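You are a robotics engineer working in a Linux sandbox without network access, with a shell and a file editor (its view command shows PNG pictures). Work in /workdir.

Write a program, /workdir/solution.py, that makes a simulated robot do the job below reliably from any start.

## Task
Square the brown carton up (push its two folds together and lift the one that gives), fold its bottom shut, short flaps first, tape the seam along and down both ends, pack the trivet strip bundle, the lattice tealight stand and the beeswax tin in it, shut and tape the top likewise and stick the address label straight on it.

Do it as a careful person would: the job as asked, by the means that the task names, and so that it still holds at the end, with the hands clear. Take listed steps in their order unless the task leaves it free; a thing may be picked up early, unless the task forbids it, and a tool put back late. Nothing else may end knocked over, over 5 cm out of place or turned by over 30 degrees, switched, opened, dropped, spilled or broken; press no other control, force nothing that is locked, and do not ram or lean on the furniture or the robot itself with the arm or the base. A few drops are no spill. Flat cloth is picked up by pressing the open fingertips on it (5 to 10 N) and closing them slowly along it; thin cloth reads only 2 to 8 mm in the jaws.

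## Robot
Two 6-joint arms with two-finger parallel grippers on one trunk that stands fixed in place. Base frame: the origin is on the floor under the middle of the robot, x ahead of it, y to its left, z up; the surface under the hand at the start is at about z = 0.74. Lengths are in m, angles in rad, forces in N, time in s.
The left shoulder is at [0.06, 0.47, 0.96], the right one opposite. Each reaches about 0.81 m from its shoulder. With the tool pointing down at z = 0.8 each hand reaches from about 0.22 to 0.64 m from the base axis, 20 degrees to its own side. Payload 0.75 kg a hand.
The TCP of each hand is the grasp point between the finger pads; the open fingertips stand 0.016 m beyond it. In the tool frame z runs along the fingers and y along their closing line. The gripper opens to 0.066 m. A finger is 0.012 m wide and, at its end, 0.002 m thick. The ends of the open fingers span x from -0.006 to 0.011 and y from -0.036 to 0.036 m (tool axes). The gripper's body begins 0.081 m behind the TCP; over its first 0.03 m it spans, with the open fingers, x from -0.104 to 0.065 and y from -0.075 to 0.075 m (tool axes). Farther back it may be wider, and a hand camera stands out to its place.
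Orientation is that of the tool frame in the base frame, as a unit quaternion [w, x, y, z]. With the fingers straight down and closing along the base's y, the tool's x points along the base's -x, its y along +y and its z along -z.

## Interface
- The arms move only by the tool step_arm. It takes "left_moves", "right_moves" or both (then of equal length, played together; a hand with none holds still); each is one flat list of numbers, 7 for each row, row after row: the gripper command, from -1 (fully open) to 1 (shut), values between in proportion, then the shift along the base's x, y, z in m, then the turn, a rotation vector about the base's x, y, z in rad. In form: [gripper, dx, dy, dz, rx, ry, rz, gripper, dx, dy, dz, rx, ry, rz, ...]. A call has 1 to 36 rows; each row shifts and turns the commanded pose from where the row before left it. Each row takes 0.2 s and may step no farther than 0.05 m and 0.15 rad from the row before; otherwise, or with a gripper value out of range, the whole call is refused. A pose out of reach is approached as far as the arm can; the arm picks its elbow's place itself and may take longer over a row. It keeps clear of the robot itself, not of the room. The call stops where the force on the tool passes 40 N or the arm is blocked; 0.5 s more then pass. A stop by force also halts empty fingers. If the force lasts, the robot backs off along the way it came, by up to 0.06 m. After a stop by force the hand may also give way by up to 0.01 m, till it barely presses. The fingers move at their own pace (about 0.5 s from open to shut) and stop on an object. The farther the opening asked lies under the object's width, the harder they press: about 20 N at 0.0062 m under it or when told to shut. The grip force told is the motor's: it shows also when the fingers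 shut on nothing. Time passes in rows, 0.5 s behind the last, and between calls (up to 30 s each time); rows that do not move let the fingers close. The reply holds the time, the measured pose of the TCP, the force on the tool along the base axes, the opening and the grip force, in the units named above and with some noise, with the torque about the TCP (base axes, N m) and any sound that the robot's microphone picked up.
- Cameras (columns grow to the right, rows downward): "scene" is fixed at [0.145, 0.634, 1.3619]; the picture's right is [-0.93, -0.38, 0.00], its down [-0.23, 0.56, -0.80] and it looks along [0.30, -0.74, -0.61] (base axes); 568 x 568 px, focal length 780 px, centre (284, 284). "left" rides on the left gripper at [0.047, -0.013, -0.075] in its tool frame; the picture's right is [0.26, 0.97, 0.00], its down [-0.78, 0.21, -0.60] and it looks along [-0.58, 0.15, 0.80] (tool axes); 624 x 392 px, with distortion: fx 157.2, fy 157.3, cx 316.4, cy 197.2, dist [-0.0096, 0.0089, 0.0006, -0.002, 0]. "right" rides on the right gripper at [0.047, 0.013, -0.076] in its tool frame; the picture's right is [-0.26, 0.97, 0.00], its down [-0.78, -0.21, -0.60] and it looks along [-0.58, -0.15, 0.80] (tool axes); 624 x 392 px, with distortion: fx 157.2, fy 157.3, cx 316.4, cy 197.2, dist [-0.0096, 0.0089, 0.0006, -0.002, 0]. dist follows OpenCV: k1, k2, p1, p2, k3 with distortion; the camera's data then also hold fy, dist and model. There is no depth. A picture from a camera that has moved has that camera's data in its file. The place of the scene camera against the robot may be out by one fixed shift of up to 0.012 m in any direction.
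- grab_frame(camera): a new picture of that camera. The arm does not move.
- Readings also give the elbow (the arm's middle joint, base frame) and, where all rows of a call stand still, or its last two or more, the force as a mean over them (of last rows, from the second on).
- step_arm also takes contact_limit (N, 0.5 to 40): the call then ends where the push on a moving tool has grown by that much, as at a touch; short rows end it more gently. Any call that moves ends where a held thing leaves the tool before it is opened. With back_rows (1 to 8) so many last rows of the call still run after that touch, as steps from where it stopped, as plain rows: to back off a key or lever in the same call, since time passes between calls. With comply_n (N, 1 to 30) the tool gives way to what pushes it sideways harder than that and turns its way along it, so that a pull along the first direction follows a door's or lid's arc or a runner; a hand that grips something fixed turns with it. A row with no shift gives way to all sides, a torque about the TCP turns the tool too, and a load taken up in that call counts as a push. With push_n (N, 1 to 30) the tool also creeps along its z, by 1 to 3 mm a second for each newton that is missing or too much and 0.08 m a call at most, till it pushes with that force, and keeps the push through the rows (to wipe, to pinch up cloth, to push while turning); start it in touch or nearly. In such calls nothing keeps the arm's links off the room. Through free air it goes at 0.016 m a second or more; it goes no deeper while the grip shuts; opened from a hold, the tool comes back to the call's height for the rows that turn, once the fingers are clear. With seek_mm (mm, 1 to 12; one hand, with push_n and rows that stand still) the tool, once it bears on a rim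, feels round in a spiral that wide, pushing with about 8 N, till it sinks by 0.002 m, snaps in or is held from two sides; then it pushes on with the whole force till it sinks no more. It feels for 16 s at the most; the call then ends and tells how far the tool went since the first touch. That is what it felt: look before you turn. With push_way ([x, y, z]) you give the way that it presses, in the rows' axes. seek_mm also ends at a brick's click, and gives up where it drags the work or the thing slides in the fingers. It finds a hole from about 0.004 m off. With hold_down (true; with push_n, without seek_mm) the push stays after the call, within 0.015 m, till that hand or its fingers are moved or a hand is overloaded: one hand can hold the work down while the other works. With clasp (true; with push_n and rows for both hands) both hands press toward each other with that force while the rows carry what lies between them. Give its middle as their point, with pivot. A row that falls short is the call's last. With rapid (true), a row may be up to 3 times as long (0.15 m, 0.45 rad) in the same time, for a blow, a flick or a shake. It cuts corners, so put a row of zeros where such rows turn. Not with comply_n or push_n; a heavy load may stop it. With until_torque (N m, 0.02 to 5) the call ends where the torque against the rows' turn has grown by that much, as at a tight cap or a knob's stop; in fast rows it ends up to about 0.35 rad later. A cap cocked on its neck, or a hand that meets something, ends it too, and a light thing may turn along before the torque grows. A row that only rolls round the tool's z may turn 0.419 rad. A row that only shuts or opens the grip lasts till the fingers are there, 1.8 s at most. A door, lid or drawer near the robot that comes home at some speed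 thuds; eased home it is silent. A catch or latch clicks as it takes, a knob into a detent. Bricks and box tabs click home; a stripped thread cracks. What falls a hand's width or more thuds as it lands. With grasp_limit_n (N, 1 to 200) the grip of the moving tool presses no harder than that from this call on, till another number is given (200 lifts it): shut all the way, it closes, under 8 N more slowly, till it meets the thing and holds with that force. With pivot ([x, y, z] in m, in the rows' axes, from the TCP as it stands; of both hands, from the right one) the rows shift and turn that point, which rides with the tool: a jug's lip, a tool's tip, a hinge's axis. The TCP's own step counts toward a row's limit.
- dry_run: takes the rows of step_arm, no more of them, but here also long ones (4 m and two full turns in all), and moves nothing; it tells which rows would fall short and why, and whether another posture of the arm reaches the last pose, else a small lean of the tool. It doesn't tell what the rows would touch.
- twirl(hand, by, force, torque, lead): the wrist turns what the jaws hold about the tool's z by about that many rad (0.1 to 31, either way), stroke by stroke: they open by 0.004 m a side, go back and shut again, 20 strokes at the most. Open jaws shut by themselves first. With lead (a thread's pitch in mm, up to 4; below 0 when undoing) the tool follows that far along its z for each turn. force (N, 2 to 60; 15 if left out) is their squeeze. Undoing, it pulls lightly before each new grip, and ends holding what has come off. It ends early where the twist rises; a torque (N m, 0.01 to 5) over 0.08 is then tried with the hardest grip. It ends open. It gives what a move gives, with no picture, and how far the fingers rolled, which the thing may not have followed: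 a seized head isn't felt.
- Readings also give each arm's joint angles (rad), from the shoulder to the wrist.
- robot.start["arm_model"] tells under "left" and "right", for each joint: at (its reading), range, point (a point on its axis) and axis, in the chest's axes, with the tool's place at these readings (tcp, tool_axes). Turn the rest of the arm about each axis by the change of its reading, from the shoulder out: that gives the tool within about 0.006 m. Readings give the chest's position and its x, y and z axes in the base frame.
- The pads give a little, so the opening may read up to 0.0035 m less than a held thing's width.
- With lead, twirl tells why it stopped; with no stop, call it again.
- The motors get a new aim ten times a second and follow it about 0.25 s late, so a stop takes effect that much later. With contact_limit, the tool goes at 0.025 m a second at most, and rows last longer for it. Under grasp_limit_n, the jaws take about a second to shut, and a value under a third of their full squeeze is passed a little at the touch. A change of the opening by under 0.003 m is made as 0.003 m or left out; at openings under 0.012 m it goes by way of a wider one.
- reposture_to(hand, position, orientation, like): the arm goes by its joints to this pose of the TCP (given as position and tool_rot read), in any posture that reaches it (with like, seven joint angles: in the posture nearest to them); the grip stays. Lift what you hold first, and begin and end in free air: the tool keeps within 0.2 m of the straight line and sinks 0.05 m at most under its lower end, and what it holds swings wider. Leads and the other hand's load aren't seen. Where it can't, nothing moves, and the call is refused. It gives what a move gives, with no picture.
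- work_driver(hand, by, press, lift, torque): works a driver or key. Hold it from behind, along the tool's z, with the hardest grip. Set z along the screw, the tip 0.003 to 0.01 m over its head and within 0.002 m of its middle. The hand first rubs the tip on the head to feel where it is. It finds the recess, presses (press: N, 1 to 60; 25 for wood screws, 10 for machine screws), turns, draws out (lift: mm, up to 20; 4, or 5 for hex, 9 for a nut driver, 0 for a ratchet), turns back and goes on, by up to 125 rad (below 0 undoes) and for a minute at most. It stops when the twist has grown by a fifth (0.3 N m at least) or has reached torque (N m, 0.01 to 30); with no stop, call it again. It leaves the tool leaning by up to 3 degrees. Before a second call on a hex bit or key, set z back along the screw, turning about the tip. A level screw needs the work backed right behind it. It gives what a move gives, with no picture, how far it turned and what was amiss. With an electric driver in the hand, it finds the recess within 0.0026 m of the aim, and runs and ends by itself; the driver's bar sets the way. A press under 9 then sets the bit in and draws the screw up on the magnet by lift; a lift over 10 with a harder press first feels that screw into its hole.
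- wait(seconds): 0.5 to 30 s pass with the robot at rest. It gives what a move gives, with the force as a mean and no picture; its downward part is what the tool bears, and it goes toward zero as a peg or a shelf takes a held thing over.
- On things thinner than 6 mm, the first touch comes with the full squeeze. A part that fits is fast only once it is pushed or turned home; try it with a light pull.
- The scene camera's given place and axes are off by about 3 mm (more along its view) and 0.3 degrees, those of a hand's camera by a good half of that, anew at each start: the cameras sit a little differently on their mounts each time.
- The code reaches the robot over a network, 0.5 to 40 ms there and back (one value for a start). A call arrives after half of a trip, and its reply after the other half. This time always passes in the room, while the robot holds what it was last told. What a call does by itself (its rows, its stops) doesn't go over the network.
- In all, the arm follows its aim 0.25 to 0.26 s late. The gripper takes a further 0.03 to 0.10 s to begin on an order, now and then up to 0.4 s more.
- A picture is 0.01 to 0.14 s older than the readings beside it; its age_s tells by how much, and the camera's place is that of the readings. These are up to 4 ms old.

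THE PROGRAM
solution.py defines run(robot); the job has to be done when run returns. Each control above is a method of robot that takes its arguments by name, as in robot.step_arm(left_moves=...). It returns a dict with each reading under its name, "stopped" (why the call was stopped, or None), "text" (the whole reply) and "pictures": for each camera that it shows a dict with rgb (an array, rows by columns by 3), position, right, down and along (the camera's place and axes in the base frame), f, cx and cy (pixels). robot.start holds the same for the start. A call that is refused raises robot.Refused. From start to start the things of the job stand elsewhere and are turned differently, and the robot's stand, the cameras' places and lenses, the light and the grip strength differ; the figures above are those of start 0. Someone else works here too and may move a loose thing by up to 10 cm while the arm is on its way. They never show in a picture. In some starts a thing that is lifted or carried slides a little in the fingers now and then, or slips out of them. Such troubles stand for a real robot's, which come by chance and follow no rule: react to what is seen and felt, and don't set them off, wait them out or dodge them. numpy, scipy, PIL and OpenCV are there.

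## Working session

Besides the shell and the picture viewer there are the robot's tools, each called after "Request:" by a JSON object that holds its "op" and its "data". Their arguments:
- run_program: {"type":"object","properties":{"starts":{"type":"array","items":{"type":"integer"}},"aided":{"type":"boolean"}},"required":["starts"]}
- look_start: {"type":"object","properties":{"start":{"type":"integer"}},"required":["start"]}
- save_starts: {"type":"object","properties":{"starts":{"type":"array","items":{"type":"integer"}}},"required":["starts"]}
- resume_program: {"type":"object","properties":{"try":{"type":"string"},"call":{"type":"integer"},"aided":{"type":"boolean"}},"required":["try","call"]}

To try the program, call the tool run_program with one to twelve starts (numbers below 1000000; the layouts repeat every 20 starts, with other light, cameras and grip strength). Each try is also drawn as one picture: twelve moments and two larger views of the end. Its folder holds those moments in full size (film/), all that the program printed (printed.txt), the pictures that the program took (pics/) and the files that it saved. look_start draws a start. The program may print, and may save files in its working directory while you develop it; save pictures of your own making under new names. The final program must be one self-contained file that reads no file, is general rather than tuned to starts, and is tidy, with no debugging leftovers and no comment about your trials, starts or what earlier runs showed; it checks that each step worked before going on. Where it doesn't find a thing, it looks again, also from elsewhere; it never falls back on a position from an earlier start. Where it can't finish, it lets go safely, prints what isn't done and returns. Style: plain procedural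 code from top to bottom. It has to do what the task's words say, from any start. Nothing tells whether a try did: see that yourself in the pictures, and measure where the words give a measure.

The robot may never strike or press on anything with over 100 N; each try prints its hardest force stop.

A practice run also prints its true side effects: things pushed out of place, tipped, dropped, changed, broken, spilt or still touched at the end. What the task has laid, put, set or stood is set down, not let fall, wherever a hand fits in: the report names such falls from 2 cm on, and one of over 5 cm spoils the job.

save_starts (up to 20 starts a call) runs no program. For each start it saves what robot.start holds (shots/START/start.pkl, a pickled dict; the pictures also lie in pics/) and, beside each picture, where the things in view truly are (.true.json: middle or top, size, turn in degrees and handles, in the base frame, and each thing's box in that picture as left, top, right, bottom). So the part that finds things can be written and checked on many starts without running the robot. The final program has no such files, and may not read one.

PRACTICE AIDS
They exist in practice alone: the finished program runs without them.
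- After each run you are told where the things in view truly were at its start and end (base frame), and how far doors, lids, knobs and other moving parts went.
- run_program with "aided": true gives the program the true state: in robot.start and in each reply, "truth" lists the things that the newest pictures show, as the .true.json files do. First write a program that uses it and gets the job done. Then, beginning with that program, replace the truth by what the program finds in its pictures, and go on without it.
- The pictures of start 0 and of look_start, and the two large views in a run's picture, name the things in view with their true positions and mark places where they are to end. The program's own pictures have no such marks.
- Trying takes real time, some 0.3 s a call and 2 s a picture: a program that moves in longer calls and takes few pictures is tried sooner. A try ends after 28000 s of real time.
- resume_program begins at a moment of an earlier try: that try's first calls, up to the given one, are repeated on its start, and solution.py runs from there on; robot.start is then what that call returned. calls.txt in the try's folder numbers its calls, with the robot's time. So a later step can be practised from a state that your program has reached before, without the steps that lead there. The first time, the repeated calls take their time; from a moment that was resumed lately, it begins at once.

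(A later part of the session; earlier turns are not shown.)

```bash
cd /workdir; cat dev/src/f_carton.py dev/src/g_flaps.py
```

```text
# ---------------------------------------------------------------- erecting the carton

SITE = {}
USUAL_SPOT = vec(0.32, -0.17, 0)
ON_FLAPS = TABLE + HINGE[0] + FLAP
ON_BOTTOM = TABLE + LID
CLASP_GAP, CLASP_SHIFT = 0.032, 0.048


def outward(R, hand):
    """The direction out of that end of the carton which is nearer to a hand."""
    return R[:, 0] * np.sign(R[1, 0]) * SIDE[hand]


def fold_tool(R, hand):
    return frame(-cos(38) * Z - sin(38) * outward(R, hand), -X)


def clasp_aim(hand, p, R, grip, back=0.0, force=0.0):
    """Open fingertips on an end wall. The grip is (place, camera's side, lean) in the carton's axes."""
    out, side = outward(R, hand), R @ grip[1]
    lean = grip[2] + np.clip(np.degrees(SIDE[hand] * side[1]), -8, 8)
    return *touching(p + R @ grip[0] + (END + back) * out, -out, side, lean), CLASP_GAP, -force * out


def away(R):
    """The level direction across the carton, away from the robot."""
    return unit(np.cross(outward(R, "left"), Z))


def roll_path(p, R, rising, end, offset, camera, lean=0):
    """The carton's poses, each with its grip, as it is lifted, rolled a quarter and set down."""
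    turn = wrap(90 - heading(R[:, 0]), 180)
    path = [(p, R, (offset @ R, camera @ R, 0))]
    for t in np.linspace(0, 1, 16):
        axes = about(Z, t * turn) @ about(np.cross(rising, Z), 90 * t) @ R
        path.append((level(p + t * (end - p)) + 0.9 * Z, axes, (offset @ R, camera @ R, t * lean)))
    return path + [(end, *path[-1][1:])]


def onto_flaps(p, R, corner, spot):
    middle = level(p + CLASP_SHIFT / np.tan(np.radians(corner)) * R[:, 0]) + (TABLE + FLANK) * Z
    return roll_path(middle, R, -R[:, 2], spot + ON_FLAPS * Z, CLASP_SHIFT * Z, R[:, 2])


def onto_side(p, R, _, spot):
    return roll_path(p, R, away(R), spot + (TABLE + FLANK) * Z, CLASP_SHIFT * away(R), -Z)


def onto_bottom(p, R, _, spot):
    return roll_path(p, R, R[:, 2], spot + ON_BOTTOM * Z, CLASP_SHIFT * Z + 0.033 * R[:, 2], -R[:, 2], -12)


def drag_path(hand, p, R, goal, turn, alone=False):
    """The aims of fingertips that press on the flat carton as it slides to a goal and turns."""
    spot, side, gap = NIL, -away(R), OPEN
    if not alone:
        side, gap = outward(R, hand), 0.03
        spot = (0.155 if hand == "left" else 0.085) * side
        spot += np.clip(0.28 - (p + spot)[0], -0.035, 0.04) * away(R)
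    return [(*touching(level(p + t * (goal - p)) + about(Z, t * turn) @ spot + (TABLE + 0.009) * Z,
                       -Z, about(Z, t * turn) @ side, 14 if hand == "left" else 0), gap) for t in np.linspace(0, 1, 15)]


def plan_site():
    """Chooses where to open and to work the carton; gives the boxes that must then be free."""
    p, R, _, _ = carton()
    fixed = obstacles("carton", *GOODS)
    goods = [outline(body(name, *THING[name])) for name in GOODS]

    def clasps(*steps):
        return [(hand, *clasp_aim(hand, *step, back)[:2])
                for step in steps for hand in HANDS for back in (0, 0.02)]

    def opening_needs(place, turn):
        axes = lying(90 * np.sign(R[1, 0]) + turn)
        poses = clasps(onto_flaps(place - WIDTH / 2 * axes[:, 0], axes, 90, place)[0])
        poses += [(hand, *tip_at(place + TABLE * Z + far * outward(axes, hand), fold_tool(axes, hand)))
                  for hand in HANDS for far in (0.175, 0.195)]
        poses.append(("left", *drag_path("left", place, R, place + vec(0.01, -0.01, 0), 0)[-1][:2]))
        bent = place - 0.12 * axes[:, 0] + (TABLE + 0.053) * Z
        there = place + p[2] * Z
        slid = [blend(a, b, t) for a, b in (((p, R), (there, R)), ((there, R), (there, axes)), ((p, R), (there, axes)))
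                for t in (0.5, 1)]
        return poses, [*zip(*carton_boxes(bent, axes, 135, np.zeros(8)))] + [
            (*step, vec(LENGTH + WIDTH, 0.01, 2 * (HINGE[0] + FLAP)) / 2) for step in slid]

    def working_needs(place, _):
        first = onto_side(place + ON_FLAPS * Z, frame(-Z, Y), 90, place)
        second = onto_bottom(*first[-1][:2], 90, place)
        sizes = [(yaw, vec(2 * END + 0.03, 2 * FLANK + 0.01, 0.1)) for yaw in range(0, 180, 20)]
        sizes.append((90, vec(2 * END + 0.01, 2 * (HINGE[0] + FLAP) + 0.01, 0.1)))
        return clasps(first[0], first[-1], second[0], second[-1]), [
            box for spot in (place, USUAL_SPOT) for yaw, size in sizes
            for box in moved([block(NIL, size)], spot + TABLE * Z, about(Z, yaw))]

    def best(needs, usual, shifts, turns):
        rated = []
        for x, y, turn in itertools.product((0.32, 0.31), usual + shifts, turns):
            poses, boxes = needs(vec(x, y, 0), turn)
            room = min(hand_room(*aim, fixed) if postures(hand, *aim) else -1 for hand, *aim in poses)
            boxes += [box for _, *aim in poses for box in moved(hand_boxes(CLASP_GAP), *aim)]
            in_the_way = sum(clearance(points, as_boxes(boxes)) < 0.005 for points in goods)
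            cost = (400 * max(0.006 - room, 0) + 0.8 * in_the_way
                    + 12 * abs(y - usual) + 30 * (0.32 - x) + 0.15 * abs(turn))
            rated.append((cost, (vec(x, y, 0), turn), boxes))
        return min(rated, key=lambda r: r[0])[1:]

    (SITE["spot"], _), working = best(working_needs, USUAL_SPOT[1], np.arange(-0.01, 0.07, 0.01), [0])
    SITE["flat"], unfolding = best(opening_needs, -0.21, np.arange(-0.04, 0.17, 0.02), (0, -8))
    return as_boxes(working + unfolding)


def drag():
    """Slides the flat carton under the fingertips to where it is to be opened; turning it takes both hands."""
    goal, slant = SITE["flat"]
    for attempt in range(6):
        p, R, _, _ = carton()
        turn = wrap(90 + slant - heading(R[:, 0]), 180)
        if np.abs(level(p) - goal).max() < 0.008 + 0.001 * attempt and abs(turn) < 3 + attempt:
            return
        paths = both(drag_path, p, R, goal, turn)
        if abs(turn) < 3 or best_posture("left", paths["left"])[0] < 0:
            paths, turn = {"right": drag_path("right", p, R, goal, 0, alone=True)}, 0
            go_home("left")
        reach({hand: [(*overhead(hand, *aims[0][:2]), OPEN)] + aims for hand, aims in paths.items()})
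        look(*paths, slide=0.003)
        if np.linalg.norm(carton()[0] - p) > 0.01:
            continue
        go({hand: (aims[0][0] + 0.015 * Z, *aims[0][1:]) for hand, aims in paths.items()})
        go({hand: (*aims[0], -3 * Z) for hand, aims in paths.items()}, step=0.006, free=False)
        felt = {hand: lag(hand) * Z for hand in paths}
        play({hand: [(point + felt[hand], *rest, -8 * Z) for point, *rest in aims[:1] + aims]
              for hand, aims in paths.items()}, free=False)
        went = level(np.mean([lag(hand) for hand in paths], axis=0))
        shift(dict.fromkeys(paths, 0.01 * Z), step=0.006, free=False)
        go({hand: (*overhead(hand, *aims[-1][:2]), OPEN) for hand, aims in paths.items()})
        expect(goal + went + p[2] * Z, about(Z, turn) @ R)
        look(*paths, slide=0.012, yaw=5)
    raise RuntimeError("the flat carton would not slide into place")


def open_folds():
    """Pushes the two folds together, lifts the one that gives and bends it well past square."""
    def beside(hand, back, z, push=NIL):
        return *tip_at(level(carton()[0]) + (0.175 + back) * outward(carton()[1], hand) + z * Z, tools[hand]), 0, push

    def squeeze(back, force, lift=0.0):
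        return {anchor: beside(anchor, back, height[anchor], force * u - 1.5 * Z),
                lifter: beside(lifter, back - 0.002, height[lifter] + lift, -force * u)}

    def arc(angle):
        return start + WIDTH * ((cos(angle) - cos(7)) * u + (sin(angle) - sin(7)) * Z)

    drag()
    p, R, _, _ = carton()
    u = unit(level(R[:, 0]))
    anchor, lifter = HANDS if u[1] < 0 else HANDS[::-1]
    tools = {hand: fold_tool(R, hand) for hand in HANDS}
    reach({hand: [(*beside(hand, 0.04, TABLE + 0.13)[:2], OPEN), beside(hand, 0, TABLE)] for hand in HANDS})
    look(slide=0.002, yaw=0.5)
    if np.linalg.norm(carton()[0] - p) > 0.015:
        raise RuntimeError("the flat carton has been moved")
    for up in (0.034, 0.022, 0.011):
        go(both(beside, 0.018, TABLE + up))
    go(both(beside, 0.015, TABLE - 0.003, -2.5 * Z), step=0.005, free=False)
    touch = {hand: fingertips(hand)[2] for hand in HANDS}
    height = {anchor: touch[anchor] + 0.001, lifter: touch[lifter] + 0.006}
    for _ in range(7):
        go(both(beside, 0.016, TABLE + 0.02), step=0.01, free=False)
        go(squeeze(0.016, 0), step=0.005, free=False)
        go(squeeze(0.001, 2), step=0.004, free=False)
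        too_high = {anchor: max(fingertips(anchor)[2] - touch[anchor] - 0.001, 0),
                    lifter: fingertips(lifter)[2] - touch[lifter] - 0.006}
        print('   height',[(h,((fingertips(h)[2]-touch[h])*1000).round(1),round(touch[h],4),LINK['reading'][h+'_force'][2]) for h in HANDS])
        if max(map(abs, too_high.values())) < 0.0009:
            break
        height = {hand: height[hand] - 0.8 * too_high[hand] for hand in HANDS}
    for force, lift in ((10, 0), (14, 0.012)):
        go(squeeze(0.001, force, lift), step=0.004, still=2 * (lift > 0))
        print('   fold',force,[(h,((fingertips(h)[2]-touch[h])*1000).round(1),((pose(h)[0]-ARM[h]['p'])@u*1000).round(1)) for h in HANDS])
    base, start = pose(anchor)[0], pose(lifter)[0]
    if (base - ARM[anchor]["p"] - start + ARM[lifter]["p"]) @ u > 0.02:
        raise RuntimeError("the fingers slid off the fold")
    for angle, force in ((12, 10), (20, 7), (35, 5), (50, 4), (65, 3), (80, 3)):
        push = force * unit(arc(angle) - base)
        go({anchor: (base, None, None, push - 4 * Z), lifter: (arc(angle), None, None, -push)}, step=0.008)
        print('   arc',angle,[(h,((pose(h)[0]-ARM[h]['p'])*1000).round(0)) for h in HANDS])
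    go({lifter: (arc(88), None, None, -u - 7 * Z)}, step=0.008)
    go({anchor: (base - 0.03 * u + 0.03 * Z,)})
    go({anchor: (base - 0.12 * u + 0.2 * Z, None, OPEN)})
    play({lifter: [(arc(angle), None, None, -u - np.interp(angle, (100, 120), (7, 4)) * Z) for angle in range(90, 136, 3)]})
    call("wait", seconds=3)
    play({lifter: [(arc(angle) + 0.015 * Z,) for angle in np.arange(130, 74, -5)]}, free=False)
    go({lifter: (ARM[lifter]["p"] + 0.06 * u + 0.08 * Z, None, OPEN)}, step=0.02)
    expect(level(p) - WIDTH / 2 * (1 - cos(83)) * u + (TABLE + CARD + WIDTH / 2 * sin(83)) * Z, corner=83)
    look(unless=(p, R, 2), slide=0.01, yaw=3, corner=5, rise=0.001, flaps=dict.fromkeys(range(8), 1))


def roll_over(plan, top):
    """Clasps the carton by its ends and rolls it as a plan says, so that its top faces the given way."""
    def aims(step, back=0.0, force=0.0, up=0.0):
        return {hand: clasp_aim(hand, step[0] + up * Z, *step[1:], back + felt[hand], force) for hand in HANDS}

    if carton()[1][:, 2] @ top > 0.7:
        return
    felt = dict.fromkeys(HANDS, 0)
    path = plan(*carton()[:3], SITE["spot"])
    reach({hand: [(*aims(path[0], 0.07, up=0.1)[hand][:2], OPEN)] + [aims(step)[hand] for step in path] for hand in HANDS})
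    go({hand: (*aim[:2], OPEN) for hand, aim in aims(path[0], 0.06, up=0.05).items()})
    look(slide=0.002, yaw=0.5, corner=0.5)
    path = plan(*carton()[:3], SITE["spot"])
    go(aims(path[0], 0.025, up=0.03))
    go(aims(path[0], 0.02))
    settle(*HANDS, within=0.002)
    go(aims(path[0], -0.008), step=0.006, free=False)
    felt = {hand: (pose(hand)[0] - ARM[hand]["p"]) @ outward(path[0][1], hand) - 0.008 for hand in HANDS}
    print('   felt',felt)
    go(aims(path[0], force=7))
    go(aims(path[1], force=7), step=0.015)
    play({hand: [aims(step, force=7)[hand] for step in path[2:-1]] for hand in HANDS})
    print('   held',[(h,((pose(h)[0]-ARM[h]['p'])*1000).round(0)) for h in HANDS])
    before = carton()
    expect(*path[-1][:2])
    go(aims(path[-1], force=7, up=0.015), step=0.015)
    go(aims(path[-1], force=7, up=-0.003), step=0.005)
    go(aims(path[-1], 0.02), step=0.01, free=False)
    go(aims(path[-1], 0.025, up=0.03))
    go({hand: (*aim[:2], OPEN) for hand, aim in aims(path[-1], 0.08, up=0.1).items()})
    look(unless=before, slide=0.008, yaw=3, corner=4, rise=0.001, flaps=dict.fromkeys(range(8), 1.5))


# ---------------------------------------------------------------- folding the flaps

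def hinge(flap):
    """The middle of a flap's hinge and the way out of its wall."""
    p, R, corner, _ = carton()
    middles, axes, _ = carton_boxes(p, R, corner, np.zeros(8))
    return middles[flap + 4] - FLAP / 2 * axes[flap + 4][:, 1], unit(level(axes[flap + 4][:, 2]))


def upper_flap(way):
    """The number of the flap that stands on the wall which faces that way."""
    return max(upper_flaps(), key=lambda flap: hinge(flap)[1] @ way)


def short_flaps():
    return {hand: upper_flap(SIDE[hand] * Y) for hand in HANDS}


def long_flaps():
    return {hand: upper_flap(-SIDE[hand] * X) for hand in HANDS}


def on_flap(flap, angle, radius):
    """A point in a flap that is bent by an angle, and the way out of its outer face."""
    middle, out = hinge(flap)
    return middle + radius * (cos(angle) * Z - sin(angle) * out), cos(angle) * out + sin(angle) * Z


def approach(plan, back=0.08, **doubts):
    """Brings the open hands behind the first poses of their plans, and looks at the carton."""
    plans = {}
    for hand in HANDS:
        aims = plan(hand)
        p, R = aims[0][:2]
        far = next((far for far in np.arange(back, 0, -0.01) if postures(hand, p - (far + 0.01) * R[:, 2], R)), 0)
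        plans[hand] = [(p - far * R[:, 2], R, OPEN), *aims]
    reach(plans)
    look(**doubts)


def check_flaps(flaps, low, high):
    angles = carton()[3][list(flaps)]
    if angles.min() < low or angles.max() > high:
        raise RuntimeError(f"flaps rest at {angles.round()} degrees, not between {low} and {high}")


def start_short_flaps():
    """Bends the short flaps with the near corners held between the fingers, so the tube stays square."""
    def aim(hand, angle, back=0.0):
        R = carton()[1]
        out, across = outward(R, hand), away(R)
        ahead = sin(35) * across - cos(35) * out
        corner = hinge(long_flaps()["left"])[0] + END * out + 0.002 * across - CARD * Z
        point = corner + 0.05 * (cos(angle) * Z - sin(angle) * out) + 0.016 * (cos(35) * across - sin(35) * out)
        return *touching(point - back * ahead, ahead, -Z, -60), 0.032

    approach(lambda hand: [aim(hand, 0, 0.03), aim(hand, 90)], slide=0.002, yaw=0.5, corner=0.5)
    go(both(aim, 0, 0.025))
    settle(*HANDS, within=0.002)
    angles = [*range(0, 91, 6), *range(80, 19, -10)]
    play({hand: [aim(hand, 0, back) for back in (0.016, 0.008)] + [aim(hand, a) for a in angles] for hand in HANDS},
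         free=False)
    go(both(aim, 15, 0.04), step=0.01)
    expect(flaps=dict.fromkeys(short_flaps().values(), 43))
    doubt(0.006, 2, 3, dict.fromkeys(short_flaps().values(), 5))


def crease_short_flaps():
    """Presses the short flaps far into the carton and holds them there, so that they stay down."""
    def aim(hand, angle, up=0.003, force=0.0):
        flap = short_flaps()[hand]
        point, normal = on_flap(flap, angle, 0.042)
        side = SIDE[hand] * away(carton()[1])
        R = frame(-Z - np.interp(angle, (60, 130), (0.7, 0.3)) * hinge(flap)[1], side)
        return *tip_at(point - 0.012 * side + up * Z, R), 0, -force * normal

    approach(lambda hand: [aim(hand, 0, 0.04), aim(hand, 90), aim(hand, 140)], 0.03, slide=0.001)
    first = min(carton()[3][flap] for flap in short_flaps().values()) - 20
    go(both(aim, first, 0.04))
    go(both(aim, first))
    settle(*HANDS, within=0.002)
    play({hand: [aim(hand, a, force=np.interp(a, (first + 15, 100), (0, 5))) for a in np.linspace(first, 138, 16)]
          for hand in HANDS}, free=False)
    print('   short',[(ARM[h]['push'].round(1),((pose(h)[0]-ARM[h]['p'])*1000).round(0)) for h in HANDS])
    go(both(aim, 138, -0.001, 7))
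    print('   short',[(ARM[h]['push'].round(1),((pose(h)[0]-ARM[h]['p'])*1000).round(0)) for h in HANDS])
    call("wait", seconds=30)
    play({hand: [aim(hand, a, 0.006, (a - 80) / 18) for a in (125, 110, 95, 80)] + [aim(hand, 40, 0.06)]
          for hand in HANDS}, free=False)
    go({hand: (*aim(hand, 40, 0.08)[:2], OPEN) for hand in HANDS})
    expect(flaps=dict.fromkeys(short_flaps().values(), 84))
    look(corner=2, flaps=dict.fromkeys(short_flaps().values(), 4))
    check_flaps(short_flaps().values(), 77, 110)


def turn_carton(flap):
    """Turns the carton clockwise till a flap faces left, with two corners caged between the fingers."""
    def to_go():
        return wrap(90 - heading(hinge(flap)[1]))

    def there():
        return abs(to_go()) < 7 and np.linalg.norm(level(carton()[0]) - goal) < 0.012

    def aim(hand, t, back=0.0, up=0.0):
        p, R, corner, _ = carton()
        ahead = (t - 1) * to_go()
        out = compass(90 * SIDE[hand] - 45 + ahead)
        fold = max(folds(corner) @ (about(Z, t * to_go()) @ R).T, key=lambda fold: fold @ out)
        lean = sin(40) * compass(95 + ahead / 3) + cos(40) * Z if hand == "left" else sin(20) * out + cos(20) * Z
        tool = frame(-lean, out)
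        point = p + t * level(goal - p) + level(fold) + (0.01 + back - 0.024 * np.hypot(*tool[:2, 1])) * out
        return *tip_at(point + (0.029 + up - 0.024 * abs(tool[2, 1])) * Z - 0.0025 * tool[:, 0], tool), 0.048

    goal = SITE["spot"] + 0.015 * X * (flap % 2 == 0)
    for _ in range(3):
        if there():
            return
        approach(lambda hand: [aim(hand, 0, 0.016, 0.04)] + [aim(hand, t) for t in np.linspace(0, 1, 8)], slide=0.001)
        go(both(aim, 0, 0.016, 0.04))
        settle(*HANDS, within=0.002)
        go(both(aim, 0, 0.012), step=0.015)
        play({hand: [aim(hand, 0, 0.006)] + [aim(hand, t) for t in np.linspace(0, 1.02, 24)] + [aim(hand, 1, 0.012)]
              for hand in HANDS}, free=False)
        go(both(aim, 1, 0.025, 0.05))
        go({hand: (*aim(hand, 1, 0.045, 0.08)[:2], OPEN) for hand in HANDS})
        expect(goal + carton()[0][2] * Z, about(Z, to_go()) @ carton()[1])
        look(slide=0.006, yaw=4, corner=1)
    if not there():
        raise RuntimeError("the carton would not turn")


def crease_long_flaps():
    """Pushes the long flaps, which now face the arms, past the short ones and presses them flat."""
    def aim(hand, angle, back=0.0, up=0.0, force=0.0):
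        flap = upper_flap(SIDE[hand] * Y)
        point, normal = on_flap(flap, angle, np.interp(angle, (0, 45, 70), (0.045, 0.052, 0.044)))
        R = frame(-Z - hinge(flap)[1], Z)
        return point + (0.002 + back) * normal + up * Z - R @ vec(0.004, 0, TIP), R, OPEN, -force * normal

    def bent():
        flap = upper_flap(Y)
        height = np.mean([fingertips(hand)[2] for hand in HANDS]) - hinge(flap)[0][2]
        apart = (fingertips("left") - fingertips("right")) @ hinge(flap)[1]
        return np.degrees(np.arctan2(FLANK + 0.003 - apart / 2, height))

    approach(lambda hand: [aim(hand, 0, 0.025), aim(hand, 96)], slide=0.001)
    first = min(carton()[3][upper_flaps()[:2]])
    go(both(aim, first, 0.018))
    settle(*HANDS, within=0.002)
    for angle in np.linspace(first, 45, 9):
        go(both(aim, angle, force=np.interp(angle, (first, first + 15), (0, 5))), step=0.005, free=False)
        print('   long',round(angle),round(bent()),[((pose(h)[0]-ARM[h]['p'])*1000).round(0) for h in HANDS])
    for force in range(7, 20, 2):
        if bent() > 35:
            break
        go(both(aim, 45, force=force), still=2)
        print('   force',force,round(bent()),[((pose(h)[0]-ARM[h]['p'])*1000).round(0) for h in HANDS])
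    for angle in (55,70,85,96):
        go(both(aim, angle, force=5), step=0.01)
        print('   long',angle,round(bent()),[((pose(h)[0]-ARM[h]['p'])*1000).round(0) for h in HANDS])
    if bent() < 78:
        raise RuntimeError("the long flaps would not go down")
    call("wait", seconds=20)
    play({hand: [aim(hand, a, up=0.008) for a in (85, 70, 55, 40)] + [aim(hand, 30, 0.02, 0.04)] for hand in HANDS}, free=False)
    expect(flaps=dict(zip(upper_flaps(), (52, 52, 86, 86))))
    doubt(0.008, 3, 2, dict.fromkeys(upper_flaps(), 4))
```

```bash
cd /workdir; cat dev/src/h_tape.py dev/src/j_label.py; cat dev/w.py
```

```text
# ---------------------------------------------------------------- taping
# The gun's x runs along its handle to its head and its y toward its roll. It is gripped from
# above as it lies, and swings down in the fingers as it is lifted. While it is held, GUN has
# its place in the tool's axes and how far it is turned there.

ROLLER, ROLLER_RADIUS = vec(0.235, -0.0335, 0), 0.012
GUN_BOXES = [(NIL, np.eye(3), vec(0.058, 0.0095, 0.0135)),
             *[(vec(0.13, 0.028, 0), about(Z, a), vec(0.053, 0.0105, 0.024)) for a in np.arange(0, 180, 22.5)],
             (vec(0.155, 0.005, -0.027), np.eye(3), vec(0.085, 0.03, 0.002))]


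def in_hand(state):
    return state[:3], rotation(state[3:]) @ np.column_stack([Z, Y, -X])


def measure_gun(first=False):
    """Fits the gun's handle and roll to a picture from the hand that holds it."""
    def model(y):
        return seen_from(as_boxes(moved(moved(GUN_BOXES, *in_hand(guess + y)), *pose("right"))), *camera_pose(picture))

    box, place, direction = edge_points(as_boxes(GUN_BOXES)[2], 0.003)
    edges = [column[(box == 0) | (box < 9) & (direction[:, 0] == 0)] for column in (box, place, direction)]
    picture = take("right")
    for widening, swung in ((1, 0), (2.5, 0), (2.5, -0.18), (2.5, 0.18), (4, 0))[first:]:
        guess = GUN["state"] + vec(0, 0, 0, 0, swung, 0)
        spread = vec(0.002 * widening, 0.001, 0.003 * widening, 0.06, 0.05 * widening, 0.015)
        fit = max((fit_edges(picture, picture["card"], edges, model, np.diag(spread ** 2)) for _ in range(5)),
                  key=lambda f: f["score"])
        if opening("right") > 0.015 and fit["share"] > 0.62:
            GUN["state"] = guess + fit["y"]
            return
    raise RuntimeError("the tape gun is not in the hand as it should be")


def gun_arc(name, rise, head=0.244, length=0.252, lean=20):
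    """The pose of the hand that holds the gun's handle while its head rests on the table."""
    place, way, upturned = THING[name][0], compass(THING[name][1]), name != "gun"
    height = TABLE + 0.015 + (0.007 if upturned else 0.014) * cos(rise) + length * sin(rise)
    p = place + (head - length * cos(rise)) * way + height * Z
    lean = min(lean, 400 * (p[0] - 0.24))
    return p, frame(sin(lean) * way - cos(lean) * Z, way if upturned else -way)


def drawn_in(p):
    """A point nearer to the robot, from where the hanging gun gets past the leaflet."""
    return vec(min(p[0], 0.36), *p[1:])


def take_gun(name="gun"):
    """Grips the handle and lifts it till the gun hangs, leaning round what stands near."""
    def lift(first_lean):
        return [gun_arc(name, rise, 0.244 - 0.0015 * rise, lean=np.interp(rise, (20, 70), (first_lean, 20)))
                for rise in range(0, 73, 4)]

    def merit(lean):
        room = min(hand_room(*aim, obstacles(name), hand_points(0.05)) for aim in lift(lean)[::2])
        return min(room, 0.006, 0.1 * best_posture("right", lift(lean))[0] + 0.006)

    lean = max((20, 0, 35, -20, -35), key=merit)
    if merit(lean) < -0.008:
        raise RuntimeError("the tape gun lies where it cannot be gripped")
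    reach({"right": [(lift(lean)[0][0] + 0.1 * Z, lift(lean)[0][1], OPEN), *lift(lean)]})
    GUN["state"] = vec(-0.006, 0, 0.016, 0, -0.05, 0)
    if not refind(name, "right"):
        raise RuntimeError("the tape gun has been moved")
    arc = lift(lean)
    go({"right": (arc[0][0] + 0.04 * Z, arc[0][1], 0.05)})
    settle("right", within=0.002)
    go({"right": arc[0]}, step=0.015)
    go({"right": (None, None, 0)}, still=3)
    play({"right": arc}, free=False)
    shift({"right": 0.07 * Z}, step=0.012, still=2)
    measure_gun(first=True)
    del THING[name]
    THING["gun"] = SITE["gun"]


def put_gun():
    p, R = in_hand(GUN["state"])
    arc = [gun_arc("gun", rise, 0.244, (p + R @ ROLLER)[2] + 0.01, 20 + rise / 6) for rise in range(76, -1, -4)]
    over = postures("right", drawn_in(arc[0][0]) + 0.04 * Z, arc[0][1])[int(ARM["right"]["q"][4] < 0)]
    swing({"right": [over]}, pace=0.1)
    go({"right": (arc[0][0] + 0.04 * Z,)}, step=0.02)
    go({"right": arc[0]}, step=0.01, free=False)
    play({"right": arc}, free=False)
    go({"right": (None, None, 0.05)}, still=2)
    GUN.clear()
    shift({"right": 0.1 * Z}, step=0.02)


def fetch_gun():
    """Brings a gun that has been dropped or moved back to its place."""
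    THING.pop("upturned gun", None)
    take_gun(search_for("gun", "upturned gun"))
    put_gun()


def on_seam(ahead, up):
    """The point so far to the right of the upper seam's middle and so high above it."""
    return carton()[0] + ahead * seamwise() + (LID + up) * Z


def seamwise():
    return unit(level(outward(carton()[1], "right")))


def gun_aim(ahead, up, lean, push=NIL):
    """Puts the roller's middle at a point by the seam, with the handle leaning to the right."""
    head, roll = -cos(lean) * Z - sin(lean) * seamwise(), sin(lean) * Z - cos(lean) * seamwise()
    p, axes = in_hand(GUN["state"])
    swung = unit(axes[:, 0] * vec(1, 0, 1))
    R = np.column_stack([head, roll, np.cross(head, roll)]) @ np.array([swung, Y, np.cross(swung, Y)])
    return on_seam(ahead, up) - R @ (p + axes @ ROLLER), R, 0, push


def holding_aim(ahead, up, push=NIL):
    """Puts the left fingertips on both sides of a point by the seam."""
    return *tip_at(on_seam(ahead, up), frame(seamwise() - Z, Z)), 0.054, push


def hold_flaps():
    reach({"left": [(*holding_aim(-0.1, 0.08)[:2], OPEN), holding_aim(-0.08, 0), holding_aim(-0.13, -0.05)]})
    look("left", slide=0.001)
    go({"left": holding_aim(-0.08, 0.055)})
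    settle("left", within=0.002)
    for up, force in ((0.035, 1), (0.02, 5), (0.002, 9)):
        go({"left": holding_aim(-0.08, up, -force * Z)}, step=0.008, free=False)
    expect(flaps=dict.fromkeys(upper_flaps(), 90))
    look("left", slide=0.003)
    if fingertips("left")[2] > on_seam(0, 0.008)[2]:
        raise RuntimeError("the long flaps would not lie flat")


def tape_along(force):
    """Rolls from the middle of the seam out over its right end."""
    go({"right": gun_aim(0.02, 0.04, 18)}, step=0.02)
    measure_gun()
    go({"right": gun_aim(-0.002, 0.024, 18)}, step=0.015)
    settle("right", within=0.002)
    go({"right": gun_aim(-0.002, ROLLER_RADIUS, 18, -2 * Z)}, step=0.005, free=False)
    go({"right": gun_aim(-0.002, ROLLER_RADIUS, 18, -force * Z)}, still=1)
    up = ROLLER_RADIUS + lag("right")[2]
    play({"right": [gun_aim(x, up, 18 - 60 * x, -force * Z) for x in np.r_[-0.002, -0.002:0.135:0.005]]})
    go({"right": gun_aim(0.15, 0.015, 20)}, step=0.01, free=False)


def tape_down(force):
    """Rolls down the right end wall while the left hand backs the other one."""
    def aims(depth, back, push):
        return {"left": holding_aim(-END - 0.006 - back, -0.036, push * seamwise()),
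                "right": gun_aim(END + ROLLER_RADIUS + back + felt, -depth, 88, -push * seamwise())}

    felt = 0
    go({"right": gun_aim(0.15, 0.01, 55)})
    go({"right": aims(0.012, 0.022, 0)["right"]})
    go({"left": holding_aim(-0.08, 0.015)}, free=False)
    go({"left": holding_aim(-0.135, 0.015)})
    go({"left": aims(0, 0.012, 0)["left"]})
    for depth in (0.019, 0.015):
        measure_gun()
        go(aims(depth, 0.009, 0), step=0.01, free=False)
        settle(*HANDS, within=0.002)
        go(aims(depth, 0, 1), step=0.004, free=False)
        go(aims(depth, 0, force), still=1)
        felt += (lag("right") - lag("left")) @ seamwise()
    measure_gun()
    go(aims(0.05, 0, force), step=0.004)
    go(aims(0.045, 0.02, 0), step=0.01, free=False)
    go({"right": gun_aim(0.22, -0.02, 50)}, step=0.02)


def bare_spots(picture):
    """How many pieces of the seam's right half, and of the wall below it, show no tape."""
    across = np.cross(Z, seamwise()) * vec(-0.045, 0.045, -0.015, -0.006, 0.006, 0.015)[:, None]
    middles = [on_seam(x, 0) for x in np.arange(0.009, END, 0.0184)] + [on_seam(END, -z) for z in (0.013, 0.028, 0.044)]
    eye, axes = camera_pose(picture)
    rgb = lookup(picture["rgb"].astype("f4") + 3, project(picture, (np.array(middles)[:, None] + across - eye) @ axes))
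    warmth = np.log(rgb[..., 0] / rgb[..., 2])
    print('   tape',(np.sort(warmth[:, 2:])[:, -2] - warmth[:, :2].min(1)).round(2))
    return np.count_nonzero(np.sort(warmth[:, 2:])[:, -2] - warmth[:, :2].min(1) < 0.3)


def tape_half():
    """Tapes the right half of the upper seam and down the end wall, again if tape is missing."""
    go_home(*HANDS)
    for force in (7.5, 9, 10.5):
        hold_flaps()
        if not GUN:
            take_gun()
            go({"right": (drawn_in(ARM["right"]["p"]),)}, step=0.025)
        go({"right": gun_aim(0.28, 0.04, 8)}, step=0.025)
        tape_along(force)
        tape_down(force)
        go({"right": gun_aim(0.29, TABLE + 0.05 - on_seam(0, 0)[2], 8), "left": holding_aim(-0.16, 0.06)}, step=0.02)
        bare = bare_spots(look("right", slide=0.004)[0])
        if not bare:
            break
    put_gun()
    if bare > 1:
        raise RuntimeError("the tape would not stick")




# ---------------------------------------------------------------- the label
# A place of the label is its middle and the direction away from the end that is pinched.
# A pinch is the pitch and the twist of the left hand against it, and the side of the camera.

LABEL = vec(0.057, 0.038, 0.0002)
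PINCHES = list(itertools.product((20, 24), (0, -12, -24, -36), (1, -1)))
FEEDER, PINCHED, HANGING = 0.075, 0.016, 0.098


def pinch_aim(middle, way, pinch, back=0.0, gap=None):
    pitch, twist, side = pinch
    R = about(np.cross(Z, way), pitch) @ about(Z, twist) @ frame(way, side * np.cross(Z, way))
    return middle - (LABEL[0] - PINCHED) * way - R @ vec(0.0025, 0, TIP + back), R, gap


def label_goal():
    return on_seam(0, 0) + 0.027 * away(carton()[1]), seamwise()


def dab_aim(ahead, up, gap, force=0.0):
    """The right fingertips on the label, so far to the right of its middle."""
    middle, way = label_goal()
    return *touching(middle + ahead * way + up * Z, -Z, way, 12), gap, -force * Z


def take_label():
    """Pinches the end that stands out of the feeder and brings the label over the carton.

    Gives the pinch, and how the label lies in it.
    """
    def path(pinch):
        (place, yaw), (goal, along) = THING["label"], label_goal()
        middle, way = place + (TABLE + FEEDER) * Z, compass(yaw)
        free = middle - 0.02 * way + 0.11 * Z
        steps = [(middle - 0.03 * way + 0.09 * Z, way), (middle - 0.03 * way, way), (middle, way),
                 (middle - 0.015 * way + 0.015 * Z, way), (middle - 0.025 * way + 0.05 * Z, way)]
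        steps += [(free + t * level(goal - free), compass(yaw + t * (heading(along) - yaw))) for t in np.linspace(0, 1, 20)]
        return [pinch_aim(*step, pinch) for step in steps + [(goal, along)]]

    def merit(pinch):
        room = hand_room(*path(pinch)[1][:2], obstacles("label"))
        return min(best_posture("left", path(pinch))[0], 0.15, 10 * room) + 0.002 * pinch[1]

    go_home(*HANDS)
    for _ in range(3):
        pinch = max(PINCHES, key=merit)
        reach({"left": [(*path(pinch)[0][:2], OPEN), *path(pinch)]})
        if refind("label", "left"):
            break
        search_for("label")
    else:
        raise RuntimeError("the label does not lie still")
    aims = path(pinch)
    reach({"right": [dab_aim(0.09, 0.11, OPEN), dab_aim(0.05, 0, OPEN), dab_aim(-0.05, 0, OPEN)]})
    go({"left": (*aims[1][:2], 0.024)})
    settle("left")
    go({"left": aims[2]}, step=0.01)
    go({"left": (None, None, 0)}, still=3, free=False)
    for aim in aims[3:6]:
        go({"left": aim}, step=0.008, free=False)
    play({"left": aims[6:-1]})
    picture = look("right", slide=0.002)[0]
    askew = fit_label(picture, fingertips("left") + 0.0025 * pose("left")[1][:, 0], pinch[0] + 14)
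    if askew is None:
        raise RuntimeError("the label is not in the hand")
    return pinch, askew


def fit_label(picture, end, droop):
    """How far the label is shifted ahead and to the left and is turned, if the picture shows it."""
    def model(y):
        R = about(Z, heading(seamwise())) @ about(Y, droop + y[3]) @ about(Z, y[2])
        return seen_from(as_boxes([(end + R @ vec(LABEL[0] - PINCHED + y[0], y[1], 0), R, LABEL)]), *camera_pose(picture))

    edges = edge_points(LABEL[None], 0.004)
    edges = [column[edges[1][:, 2] > 0] for column in edges]
    fit = max((fit_edges(picture, picture["white"], edges, model, np.diag(vec(0.004, 0.005, 6, 0.1 + droop / 10) ** 2))
               for _ in range(5)), key=lambda f: f["score"])
    print('   label fit',fit["y"],round(fit["share"],2))
    return fit["y"][:3] if fit["share"] > 0.5 else None


def stick_label(pinch, askew):
    """Lays the label beside the seam from its far end on, and presses it down all over."""
    def lowered(height, gap=None, back=0.0):
        middle, way = label_goal()
        end = middle + (LABEL[0] - np.sqrt(HANGING ** 2 - height ** 2)) * way + height * Z
        way = about(Z, -askew[2]) @ way
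        return pinch_aim(end + (LABEL[0] - PINCHED - askew[0]) * way - askew[1] * np.cross(Z, way), way, pinch, back, gap)

    go({"left": lowered(0.064)}, step=0.01)
    settle("left")
    play({"left": [lowered(height) for height in np.linspace(0.06, 0.006, 14)]}, free=False)
    go({"right": dab_aim(0.04, 0.025, 0.04)})
    settle("right", within=0.002)
    go({"right": dab_aim(0.04, 0, 0.04, 5)}, step=0.008, still=2)
    go({"left": lowered(0.01, 0.012)}, still=2, free=False)
    go({"left": lowered(0.01, 0.012, 0.03)}, step=0.005, free=False)
    go({"left": lowered(0.03, OPEN, 0.1)})
    for gap in (0.054, 0.02):
        play({"right": [dab_aim(ahead, up, gap, force) for ahead in np.linspace(0.047, -0.047, 6)
                        for up, force in ((0.01, 0), (0.01, 0), (0.002, 0), (0, 5), (0, 5), (0.002, 0), (0.01, 0))]}, free=False)
    go({"right": dab_aim(0.06, 0.09, OPEN)})
    picture = look("right", slide=0.002)[0]
    lie = fit_label(picture, label_goal()[0] - (LABEL[0] - PINCHED) * seamwise(), 0)
    if lie is None or abs(lie[2]) > 5:
        raise RuntimeError("the label does not lie straight")


"""dev wrapper around sol.py: counts calls, keeps truth, saves/restores state"""
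import sys, pickle, glob, os, traceback, time
sys.path.insert(0,'/workdir/dev')
import numpy as np
import sol
from sol import *
import box
np.set_printoptions(precision=4,suppress=True,linewidth=170)
D={'n':0,'T':{},'new':{},'pics':[]}
STATE=[k for k in ('ARM','BELIEF','THING','SITE','GUN') if hasattr(sol,k)]
_call=sol.call; _take=sol.take
def dcall(name,**kw):
    D['n']+=1; r=_call(name,**kw)
    if name=='grab_frame' and r.get('truth') is not None: D['new']={t['name']:t for t in r['truth']}; D['T'].update(D['new'])
    if r.get('heard') and D.get('loud',1): print('      heard',D['n'],r['heard'])
    if r.get('stopped') or 'out of reach' in r.get('text','') or 'would meet' in r.get('text',''): print('   STOP',D['n'],name,r.get('stopped'),[l[:160] for l in r['text'].split('\n') if 'reach' in l or 'meet' in l])
    snap(); return r
def dtake(name):
    p=_take(name); p['truth']=D['new']; p['n']=D['n']; return p
sol.call=call=dcall; sol.take=take=dtake
def snap():
    if D.get('dry'): return
    with open('states.pkl','ab') as f: pickle.dump(dict(n=D['n'],T=D['T'],reading={k:v for k,v in LINK['reading'].items() if k not in('pictures','truth','arm_model')},**{k:getattr(sol,k) for k in STATE}),f)
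def states(run,start='*'):
    o={}
    with open(glob.glob(f'/workdir/runs/{run:03d}_start{start}')[0]+'/states.pkl','rb') as f:
        while True:
            try: s=pickle.load(f)
            except EOFError: return o
            o[s['n']]=s
def restore(robot,run,n,start='*'):
    s=states(run,start)[n]; D.update(n=n,T=s['T']); LINK.update(robot=robot,reading=s['reading'])
    for k in STATE: getattr(sol,k).clear(); getattr(sol,k).update(s.get(k,{}))
    for h in HANDS:
        ARM[h].setdefault('load',[])
        if run<=88: ARM[h]['bias']=ARM[h]['bias']-vec(0,-0.016,-0.008,0,0,0)
    SITE.setdefault('gun',THING.get('gun'))
def mark(name): snap(); print('MARK',name,'call',D['n'],'t',LINK['reading']['time_s'])
def slim(p): return {k:v for k,v in p.items() if k not in('light','warmth','card','red','yellow','wood','vivid','white','clear')}
def guard(f):
    def run(robot):
        try: f(robot)
        except Exception as e:
            print('ABORT',repr(e)[:200],[(t.name,t.lineno) for t in traceback.extract_tb(e.__traceback__)][1:])
        if not D.get('dry'): snap(); print('.\n'*3+' '*3000)
    return run
NAMES={'trivet':'trivet strip bundle','stand':'lattice tealight stand','tin':'beeswax tin','label':'address label','gun':'red tape gun'}
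def true_place(name,T=None):
    t=(T or D['T'])[NAMES[name]]; c=np.array(t['handles'][0] if name=='gun' else t['centre']); return c+D.get('off',NIL),t['yaw']+(90 if name=='label' else 0)
PERIOD={'trivet':180,'stand':90,'tin':1,'label':180,'gun':360}
def to_robot(p,R=None):
    Q,t=D['T'].get('frame',(np.eye(3),NIL)); return Q@p+t if R is None else (Q@p+t,Q@R)
def true_place(name,T=None):
    t=(T or D['T'])[NAMES[name]]; c=np.array(t['handles'][0] if name=='gun' else t['centre']); return to_robot(c),t['yaw']+(90 if name=='label' else 0)+heading(D['T'].get('frame',(np.eye(3),))[0][:,0])
def align():
    D['T'].pop('frame',None); N=[n for n in NAMES if NAMES[n] in D['T']]
    a=level(np.array([true_place(n)[0] for n in N]+[box.state(D['T'])[0]]*3)); b=level(np.array([THING[n][0] for n in N]+[carton()[0]]*3)); A,B=a-a.mean(0),b-b.mean(0)
    Q=about(Z,np.degrees(np.arctan2(np.cross(A,B)[:,2].sum(),(A*B).sum()))); D['T']['frame']=Q,b.mean(0)-Q@a.mean(0)
    print('align',(D['T']['frame'][1]*1000).round(),round(heading(Q[:,0]),1),'worst',np.abs(A@Q.T-B).max().round(4))
FL=[f'{n} {e} flap' for e in('top','bottom') for n in box.WALLS]
def truth(T=None):
    p,R,th,ang=box.state(T or D['T']); return (*to_robot(p,R),th,np.array([ang.get(k,np.nan) for k in FL]))
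def compare(tag,T):
    p,R,c,f=carton(); s='%s n=%d (%.3f %.3f %.3f) yaw %.0f c %.0f f %s'%(tag,D['n'],*p,heading(R[:,0]),c,' '.join('%.0f'%a for a in f))
    try:
        q,Q,th,g=truth(T); e=(p-q)*1000; a=np.degrees(np.linalg.norm(turn_between(R,Q))); s+=' | err %.0f %.0f %.0f a %.1f c %.0f'%(*e,a,c-th)+''.join(' f%d=%.0f'%(i,g[i]) for i in range(8) if abs(f[i]-g[i])>5)
    except Exception as e: s+=' | no truth'
    print(s)
_look=sol.look
def dlook(*cams,**kw):
    if D.get('dry'): return [0,0]
    B={k:v.copy() for k,v in BELIEF.items()}; got=[]; tk=sol.take; sol.take=lambda c:(got.append(tk(c)),got[-1])[1]
    try: return _look(*cams,**kw)
    finally:
        sol.take=tk; T={}
        for p in got: T.update(p['truth'])
        tag=sys._getframe(1).f_code.co_name
        with open('looks.pkl','ab') as f: pickle.dump(dict(tag=tag,n=D['n'],B=B,kw=kw,pics=[slim(p) for p in got],T=T,frame=D['T'].get('frame')),f)
        if D.get('loud',1): compare(tag,T)
        snap()
sol.look=look=dlook
def true_gun(T):
    g=T['red tape gun']; p,R=pose('right'); h,c=[R.T@(to_robot(np.array(v))-p) for v in (g['handles'][0],g['centre'])]
    ax=unit((c-h)*[1,0,1]); tw=np.arctan2((c-h)[1],np.hypot((c-h)[0],(c-h)[2]))-np.arctan2(.018,.093); G=rotation(tw*np.cross(ax,Y))@np.column_stack([ax,Y,np.cross(ax,Y)])
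    return h,G,np.degrees(np.arctan2(ax[0],ax[2])),np.degrees(tw)
def tell_gun(tag,cams=('right',)):
    if D.get('dry'): return
    pics=[take(c) for c in cams]; T={}
    for q in pics: T.update(q['truth'])
    with open('guns.pkl','ab') as f: pickle.dump(dict(tag=tag,n=D['n'],B={k:v.copy() for k,v in BELIEF.items()},pics=[slim(p) for p in pics],T=T,frame=D['T'].get('frame')),f)
    if 'red tape gun' not in T: print(tag,'no gun'); return
    h,G,a,tw=true_gun(T); p,R=pose('right'); r=p+R@(h+G@ROLLER); s='%s n=%d h %s swing %.1f twist %.1f'%(tag,D['n'],(h*1000).round(),a,tw)
    try:
        q,Q,th,g=truth(T); u=outward(Q,'right'); d=r-q-LID*Z; s+=' roller %.0f %.0f %.0f'%(1000*(d@u),1000*(d@np.cross(Z,u)),1000*d[2])+' carton %s tilt %.1f'%(((q-carton()[0])*1000).round(),np.degrees(np.arccos(abs(Q[2,2]))))
    except Exception: pass
    print(s,'e',[((pose(k)[0]-ARM[k]['p'])*1000).round() for k in HANDS]); return h,G
_measure=sol.measure_gun
def dmeasure(first=False):
    if D.get('dry'): return
    got=[]; tk=sol.take; sol.take=lambda c:(got.append(tk(c)),got[-1])[1]; before=GUN['state']
    try: _measure(first)
    finally:
        sol.take=tk; T=got[0]['truth']; snap()
        with open('guns.pkl','ab') as f: pickle.dump(dict(tag='m',n=D['n'],before=before,first=first,B={k:v.copy() for k,v in BELIEF.items()},pics=[slim(got[0])],T=T,frame=D['T'].get('frame')),f)
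        if 'red tape gun' in T:
            h,G,a,tw=true_gun(T); q,Q=in_hand(GUN['state']); e=(q+Q@ROLLER-h-G@ROLLER)*1000
            if D.get('loud',1) or np.abs(e).max()>7: print('gun n=%d h %s swing %.0f twist %.0f err %s'%(D['n'],(h*1000).round(),a,tw,e.round()))
sol.measure_gun=measure_gun=dmeasure
def marked(name):
    f=getattr(sol,name)
    def g(*a,**k):
        r=f(*a,**k)
        if name=='find_everything' and not D.get('dry'): D['T0']=dict(D['T']); align()
        if not D.get('dry'): mark(name+(':'+a[0] if a and isinstance(a[0],str) else '')+(' -> %s'%r if isinstance(r,bool) else ''))
        return r
    g.__name__=name; setattr(sol,name,g); globals()[name]=g
for _n in 'find_everything make_room drag open_folds roll_over start_short_flaps crease_short_flaps turn_carton crease_long_flaps tape_half splay carry search_for unsplay take_label stick_label fetch_gun recover'.split(): marked(_n)
_pp=sol.pick_and_put
def dpp(hand,name,path,target):
    r=_pp(hand,name,path,target)
    if not D.get('dry'): print('   put',hand,name,'from',path[1][0].round(3),'to',path[-1][0].round(3),'ok' if r else 'LOST')
    return r
sol.pick_and_put=dpp
sol.STEPS=tuple((a,getattr(sol,b.__name__)) for a,b in sol.STEPS)

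def dprint(*a,**k):
    print(*a,**k)
    if a and isinstance(a[0],str) and a[0].startswith(('Trying again','Stopped')):
        print('   RETRY at call',D['n'],[(t.name,t.lineno) for t in traceback.extract_tb(sys.exc_info()[2]) if t.filename.endswith('sol.py')][1:])
sol.print=dprint

def drop_at(fn,k,hand='right',gap=0.034):
    """dev: opens the hand after the k-th move made inside function fn, as a stand-in for a slip"""
    f=sol.follow; st={'k':k}
    def g(paths,**kw):
        r=f(paths,**kw)
        if any(t.name==fn for t in traceback.extract_stack()):
            st['k']-=1
            if st['k']==0:
                sol.follow=f; a=ARM[hand]; p,R=a['sent']; sol.send({hand:[(p,R,gap)]*3+[(p,R,a['gap'])]*3})
                for h in paths: adopt(h)
                print('DROP',fn,k,'call',D['n']); raise RuntimeError('test drop')
        return r
    sol.follow=g
def where_gun():
    g=D['T'].get('red tape gun'); print('   gun truly',g['handles'],g['yaw'],g['tilt'])
_sf=sol.search_for
def dsf(*names):
    r=_sf(*names); print('   found',r,THING[r])
    if 'gun' in r and not D.get('dry'): where_gun()
    return r
sol.search_for=dsf
```

```bash
cd /workdir; cat dev/sh.py; dev/f 91 48 | head -30; python3 dev/sh.py 91 48 29 48 left
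```

```text
import sys; sys.path.insert(0,'/workdir/dev')
from w import *
def show(run,start,ns,hands=HANDS):
    S=states(run,start)
    for n in ns:
        if n not in S: continue
        restore(None,run,n,start); r=S[n]['reading']
        print(n,'%.1f'%r['time_s'],*['%s tip %s lag %s push %s F %s bias %s|'%(h[0],(fingertips(h)*1000).round().astype(int),(lag(h)*1000).round().astype(int),ARM[h]['push'].round().astype(int),np.round(r[h+'_force']).astype(int),(ARM[h]['bias'][:3]*1000).round().astype(int)) for h in hands])
if __name__=='__main__':
    show(int(sys.argv[1]),sys.argv[2],range(int(sys.argv[3]),int(sys.argv[4])+1),sys.argv[5:] or HANDS)
align [-1 1 0] 0.2 worst 0.002
MARK find_everything call 28 t 56.8
 STOP 45 step_arm stopped in row 1 left hand: the held thing left the tool; the commanded pose is now the measured one []
 put left trivet from [0.423 0.006 0.763] to [0.422 0.046 0.763] LOST
MARK search_for:trivet call 57 t 130.3
 found trivet [0.4196 0.032 0 ] 35
MARK search_for:trivet call 71 t 168.7
 found trivet [0.4206 0.033 0 ] 34
MARK search_for:trivet call 85 t 206.9
 found trivet [0.4206 0.032 0 ] 35
MARK search_for:trivet call 99 t 245.3
 found trivet [0.4206 0.032 0 ] 35
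MARK search_for:trivet call 113 t 283.9
 found trivet [0.4206 0.033 0 ] 34
MARK search_for:trivet call 127 t 322.7
 found trivet [0.4206 0.034 0 ] 35
Stopped as the trivet could not be carried Not done: square the carton up fold the bottom shut tape the bottom turn the carton over pack the goods fold the top shut tape 
 RETRY at call 127 ['square_up' 2200 'make_room' 1310 '<genexpr>' 1310 'bring' 1288 'carry' 1218]
29 76.0 l tip [ 394   93 1137] lag [3 4 4] push [0 0 0] F [ 1 -1  0] bias [ 7 13 16]|
30 81.7 l tip [431  11 921] lag [ 6  7 -3] push [0 0 0] F [-10  13  -2] bias [ 7 13 16]|
31 83.0 l tip [428  12 818] lag [2 7 1] push [0 0 0] F [ 1 -1  3] bias [ 7  5 26]|
32 83.0 l tip [428  12 818] lag [2 7 1] push [0 0 0] F [ 1 -1  3] bias [ 7 11 17]|
33 84.0 l tip [426  10 817] lag [2 6 0] push [0 0 0] F [ 0 -1  0] bias [ 7 11 17]|
34 84.7 l tip [425   2 818] lag [ 1 -2  1] push [0 0 0] F [-5  6  1] bias [-1 18  4]|
35 86.2 l tip [422   4 747] lag [-3  0  1] push [0 0 0] F [ 1 -2  3] bias [-1 18  4]|
36 87.6 l tip [418   5 743] lag [-6  1 -4] push [0 0 0] F [-5  5  2] bias [-1 22 -3]|
37 89.1 l tip [422   0 815] lag [-2 -4 -2] push [0 0 0] F [ 0  0 -5] bias [-1 22 -3]|
38 90.1 l tip [421   0 853] lag [-3 -4 -1] push [0 0 0] F [ 2 -1 -5] bias [-1 16  4]|
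39 92.6 l tip [416  38 854] lag [-4 -5  0] push [0 0 0] F [-5  6 -1] bias [-1 12 10]|
40 93.5 l tip [417  42 816] lag [-3 -2 -1] push [0 0 0] F [ 0 -2  3] bias [ 2 22  0]|
41 94.3 l tip [419  44 814] lag [ 0  0 -3] push [0 0 0] F [-9  9  0] bias [ 8 30 -8]|
42 95.0 l tip [420  44 814] lag [ 0  0 -3] push [0 0 0] F [ 11 -11  -3] bias [ 8 28 -9]|
43 95.7 l tip [419  46 814] lag [-1  2 -3] push [0 0 0] F [ 4 -6 -3] bias [ 8 21 -7]|
44 97.3 l tip [423  40 769] lag [ 3 -3 14] push [0 0 0] F [ 0 -2 11] bias [ 8 21 -7]|
45 98.6 l tip [420  49 740] lag [  0   5 -14] push [0 0 0] F [-2  3  0] bias [  8  59 -18]|
46 99.6 l tip [421  47 740] lag [ 1 -2  0] push [0 0 0] F [-12  12  12] bias [  8  59 -18]|
47 102.3 l tip [427  44 929] lag [  7  -5 -15] push [0 0 0] F [-12  12  -2] bias [ 8 54 -9]|
48 105.2 l tip [ 268  246 1030] lag [10 -9 -2] push [0 0 0] F [ 5 -6  2] bias [ 8 44  1]|
```

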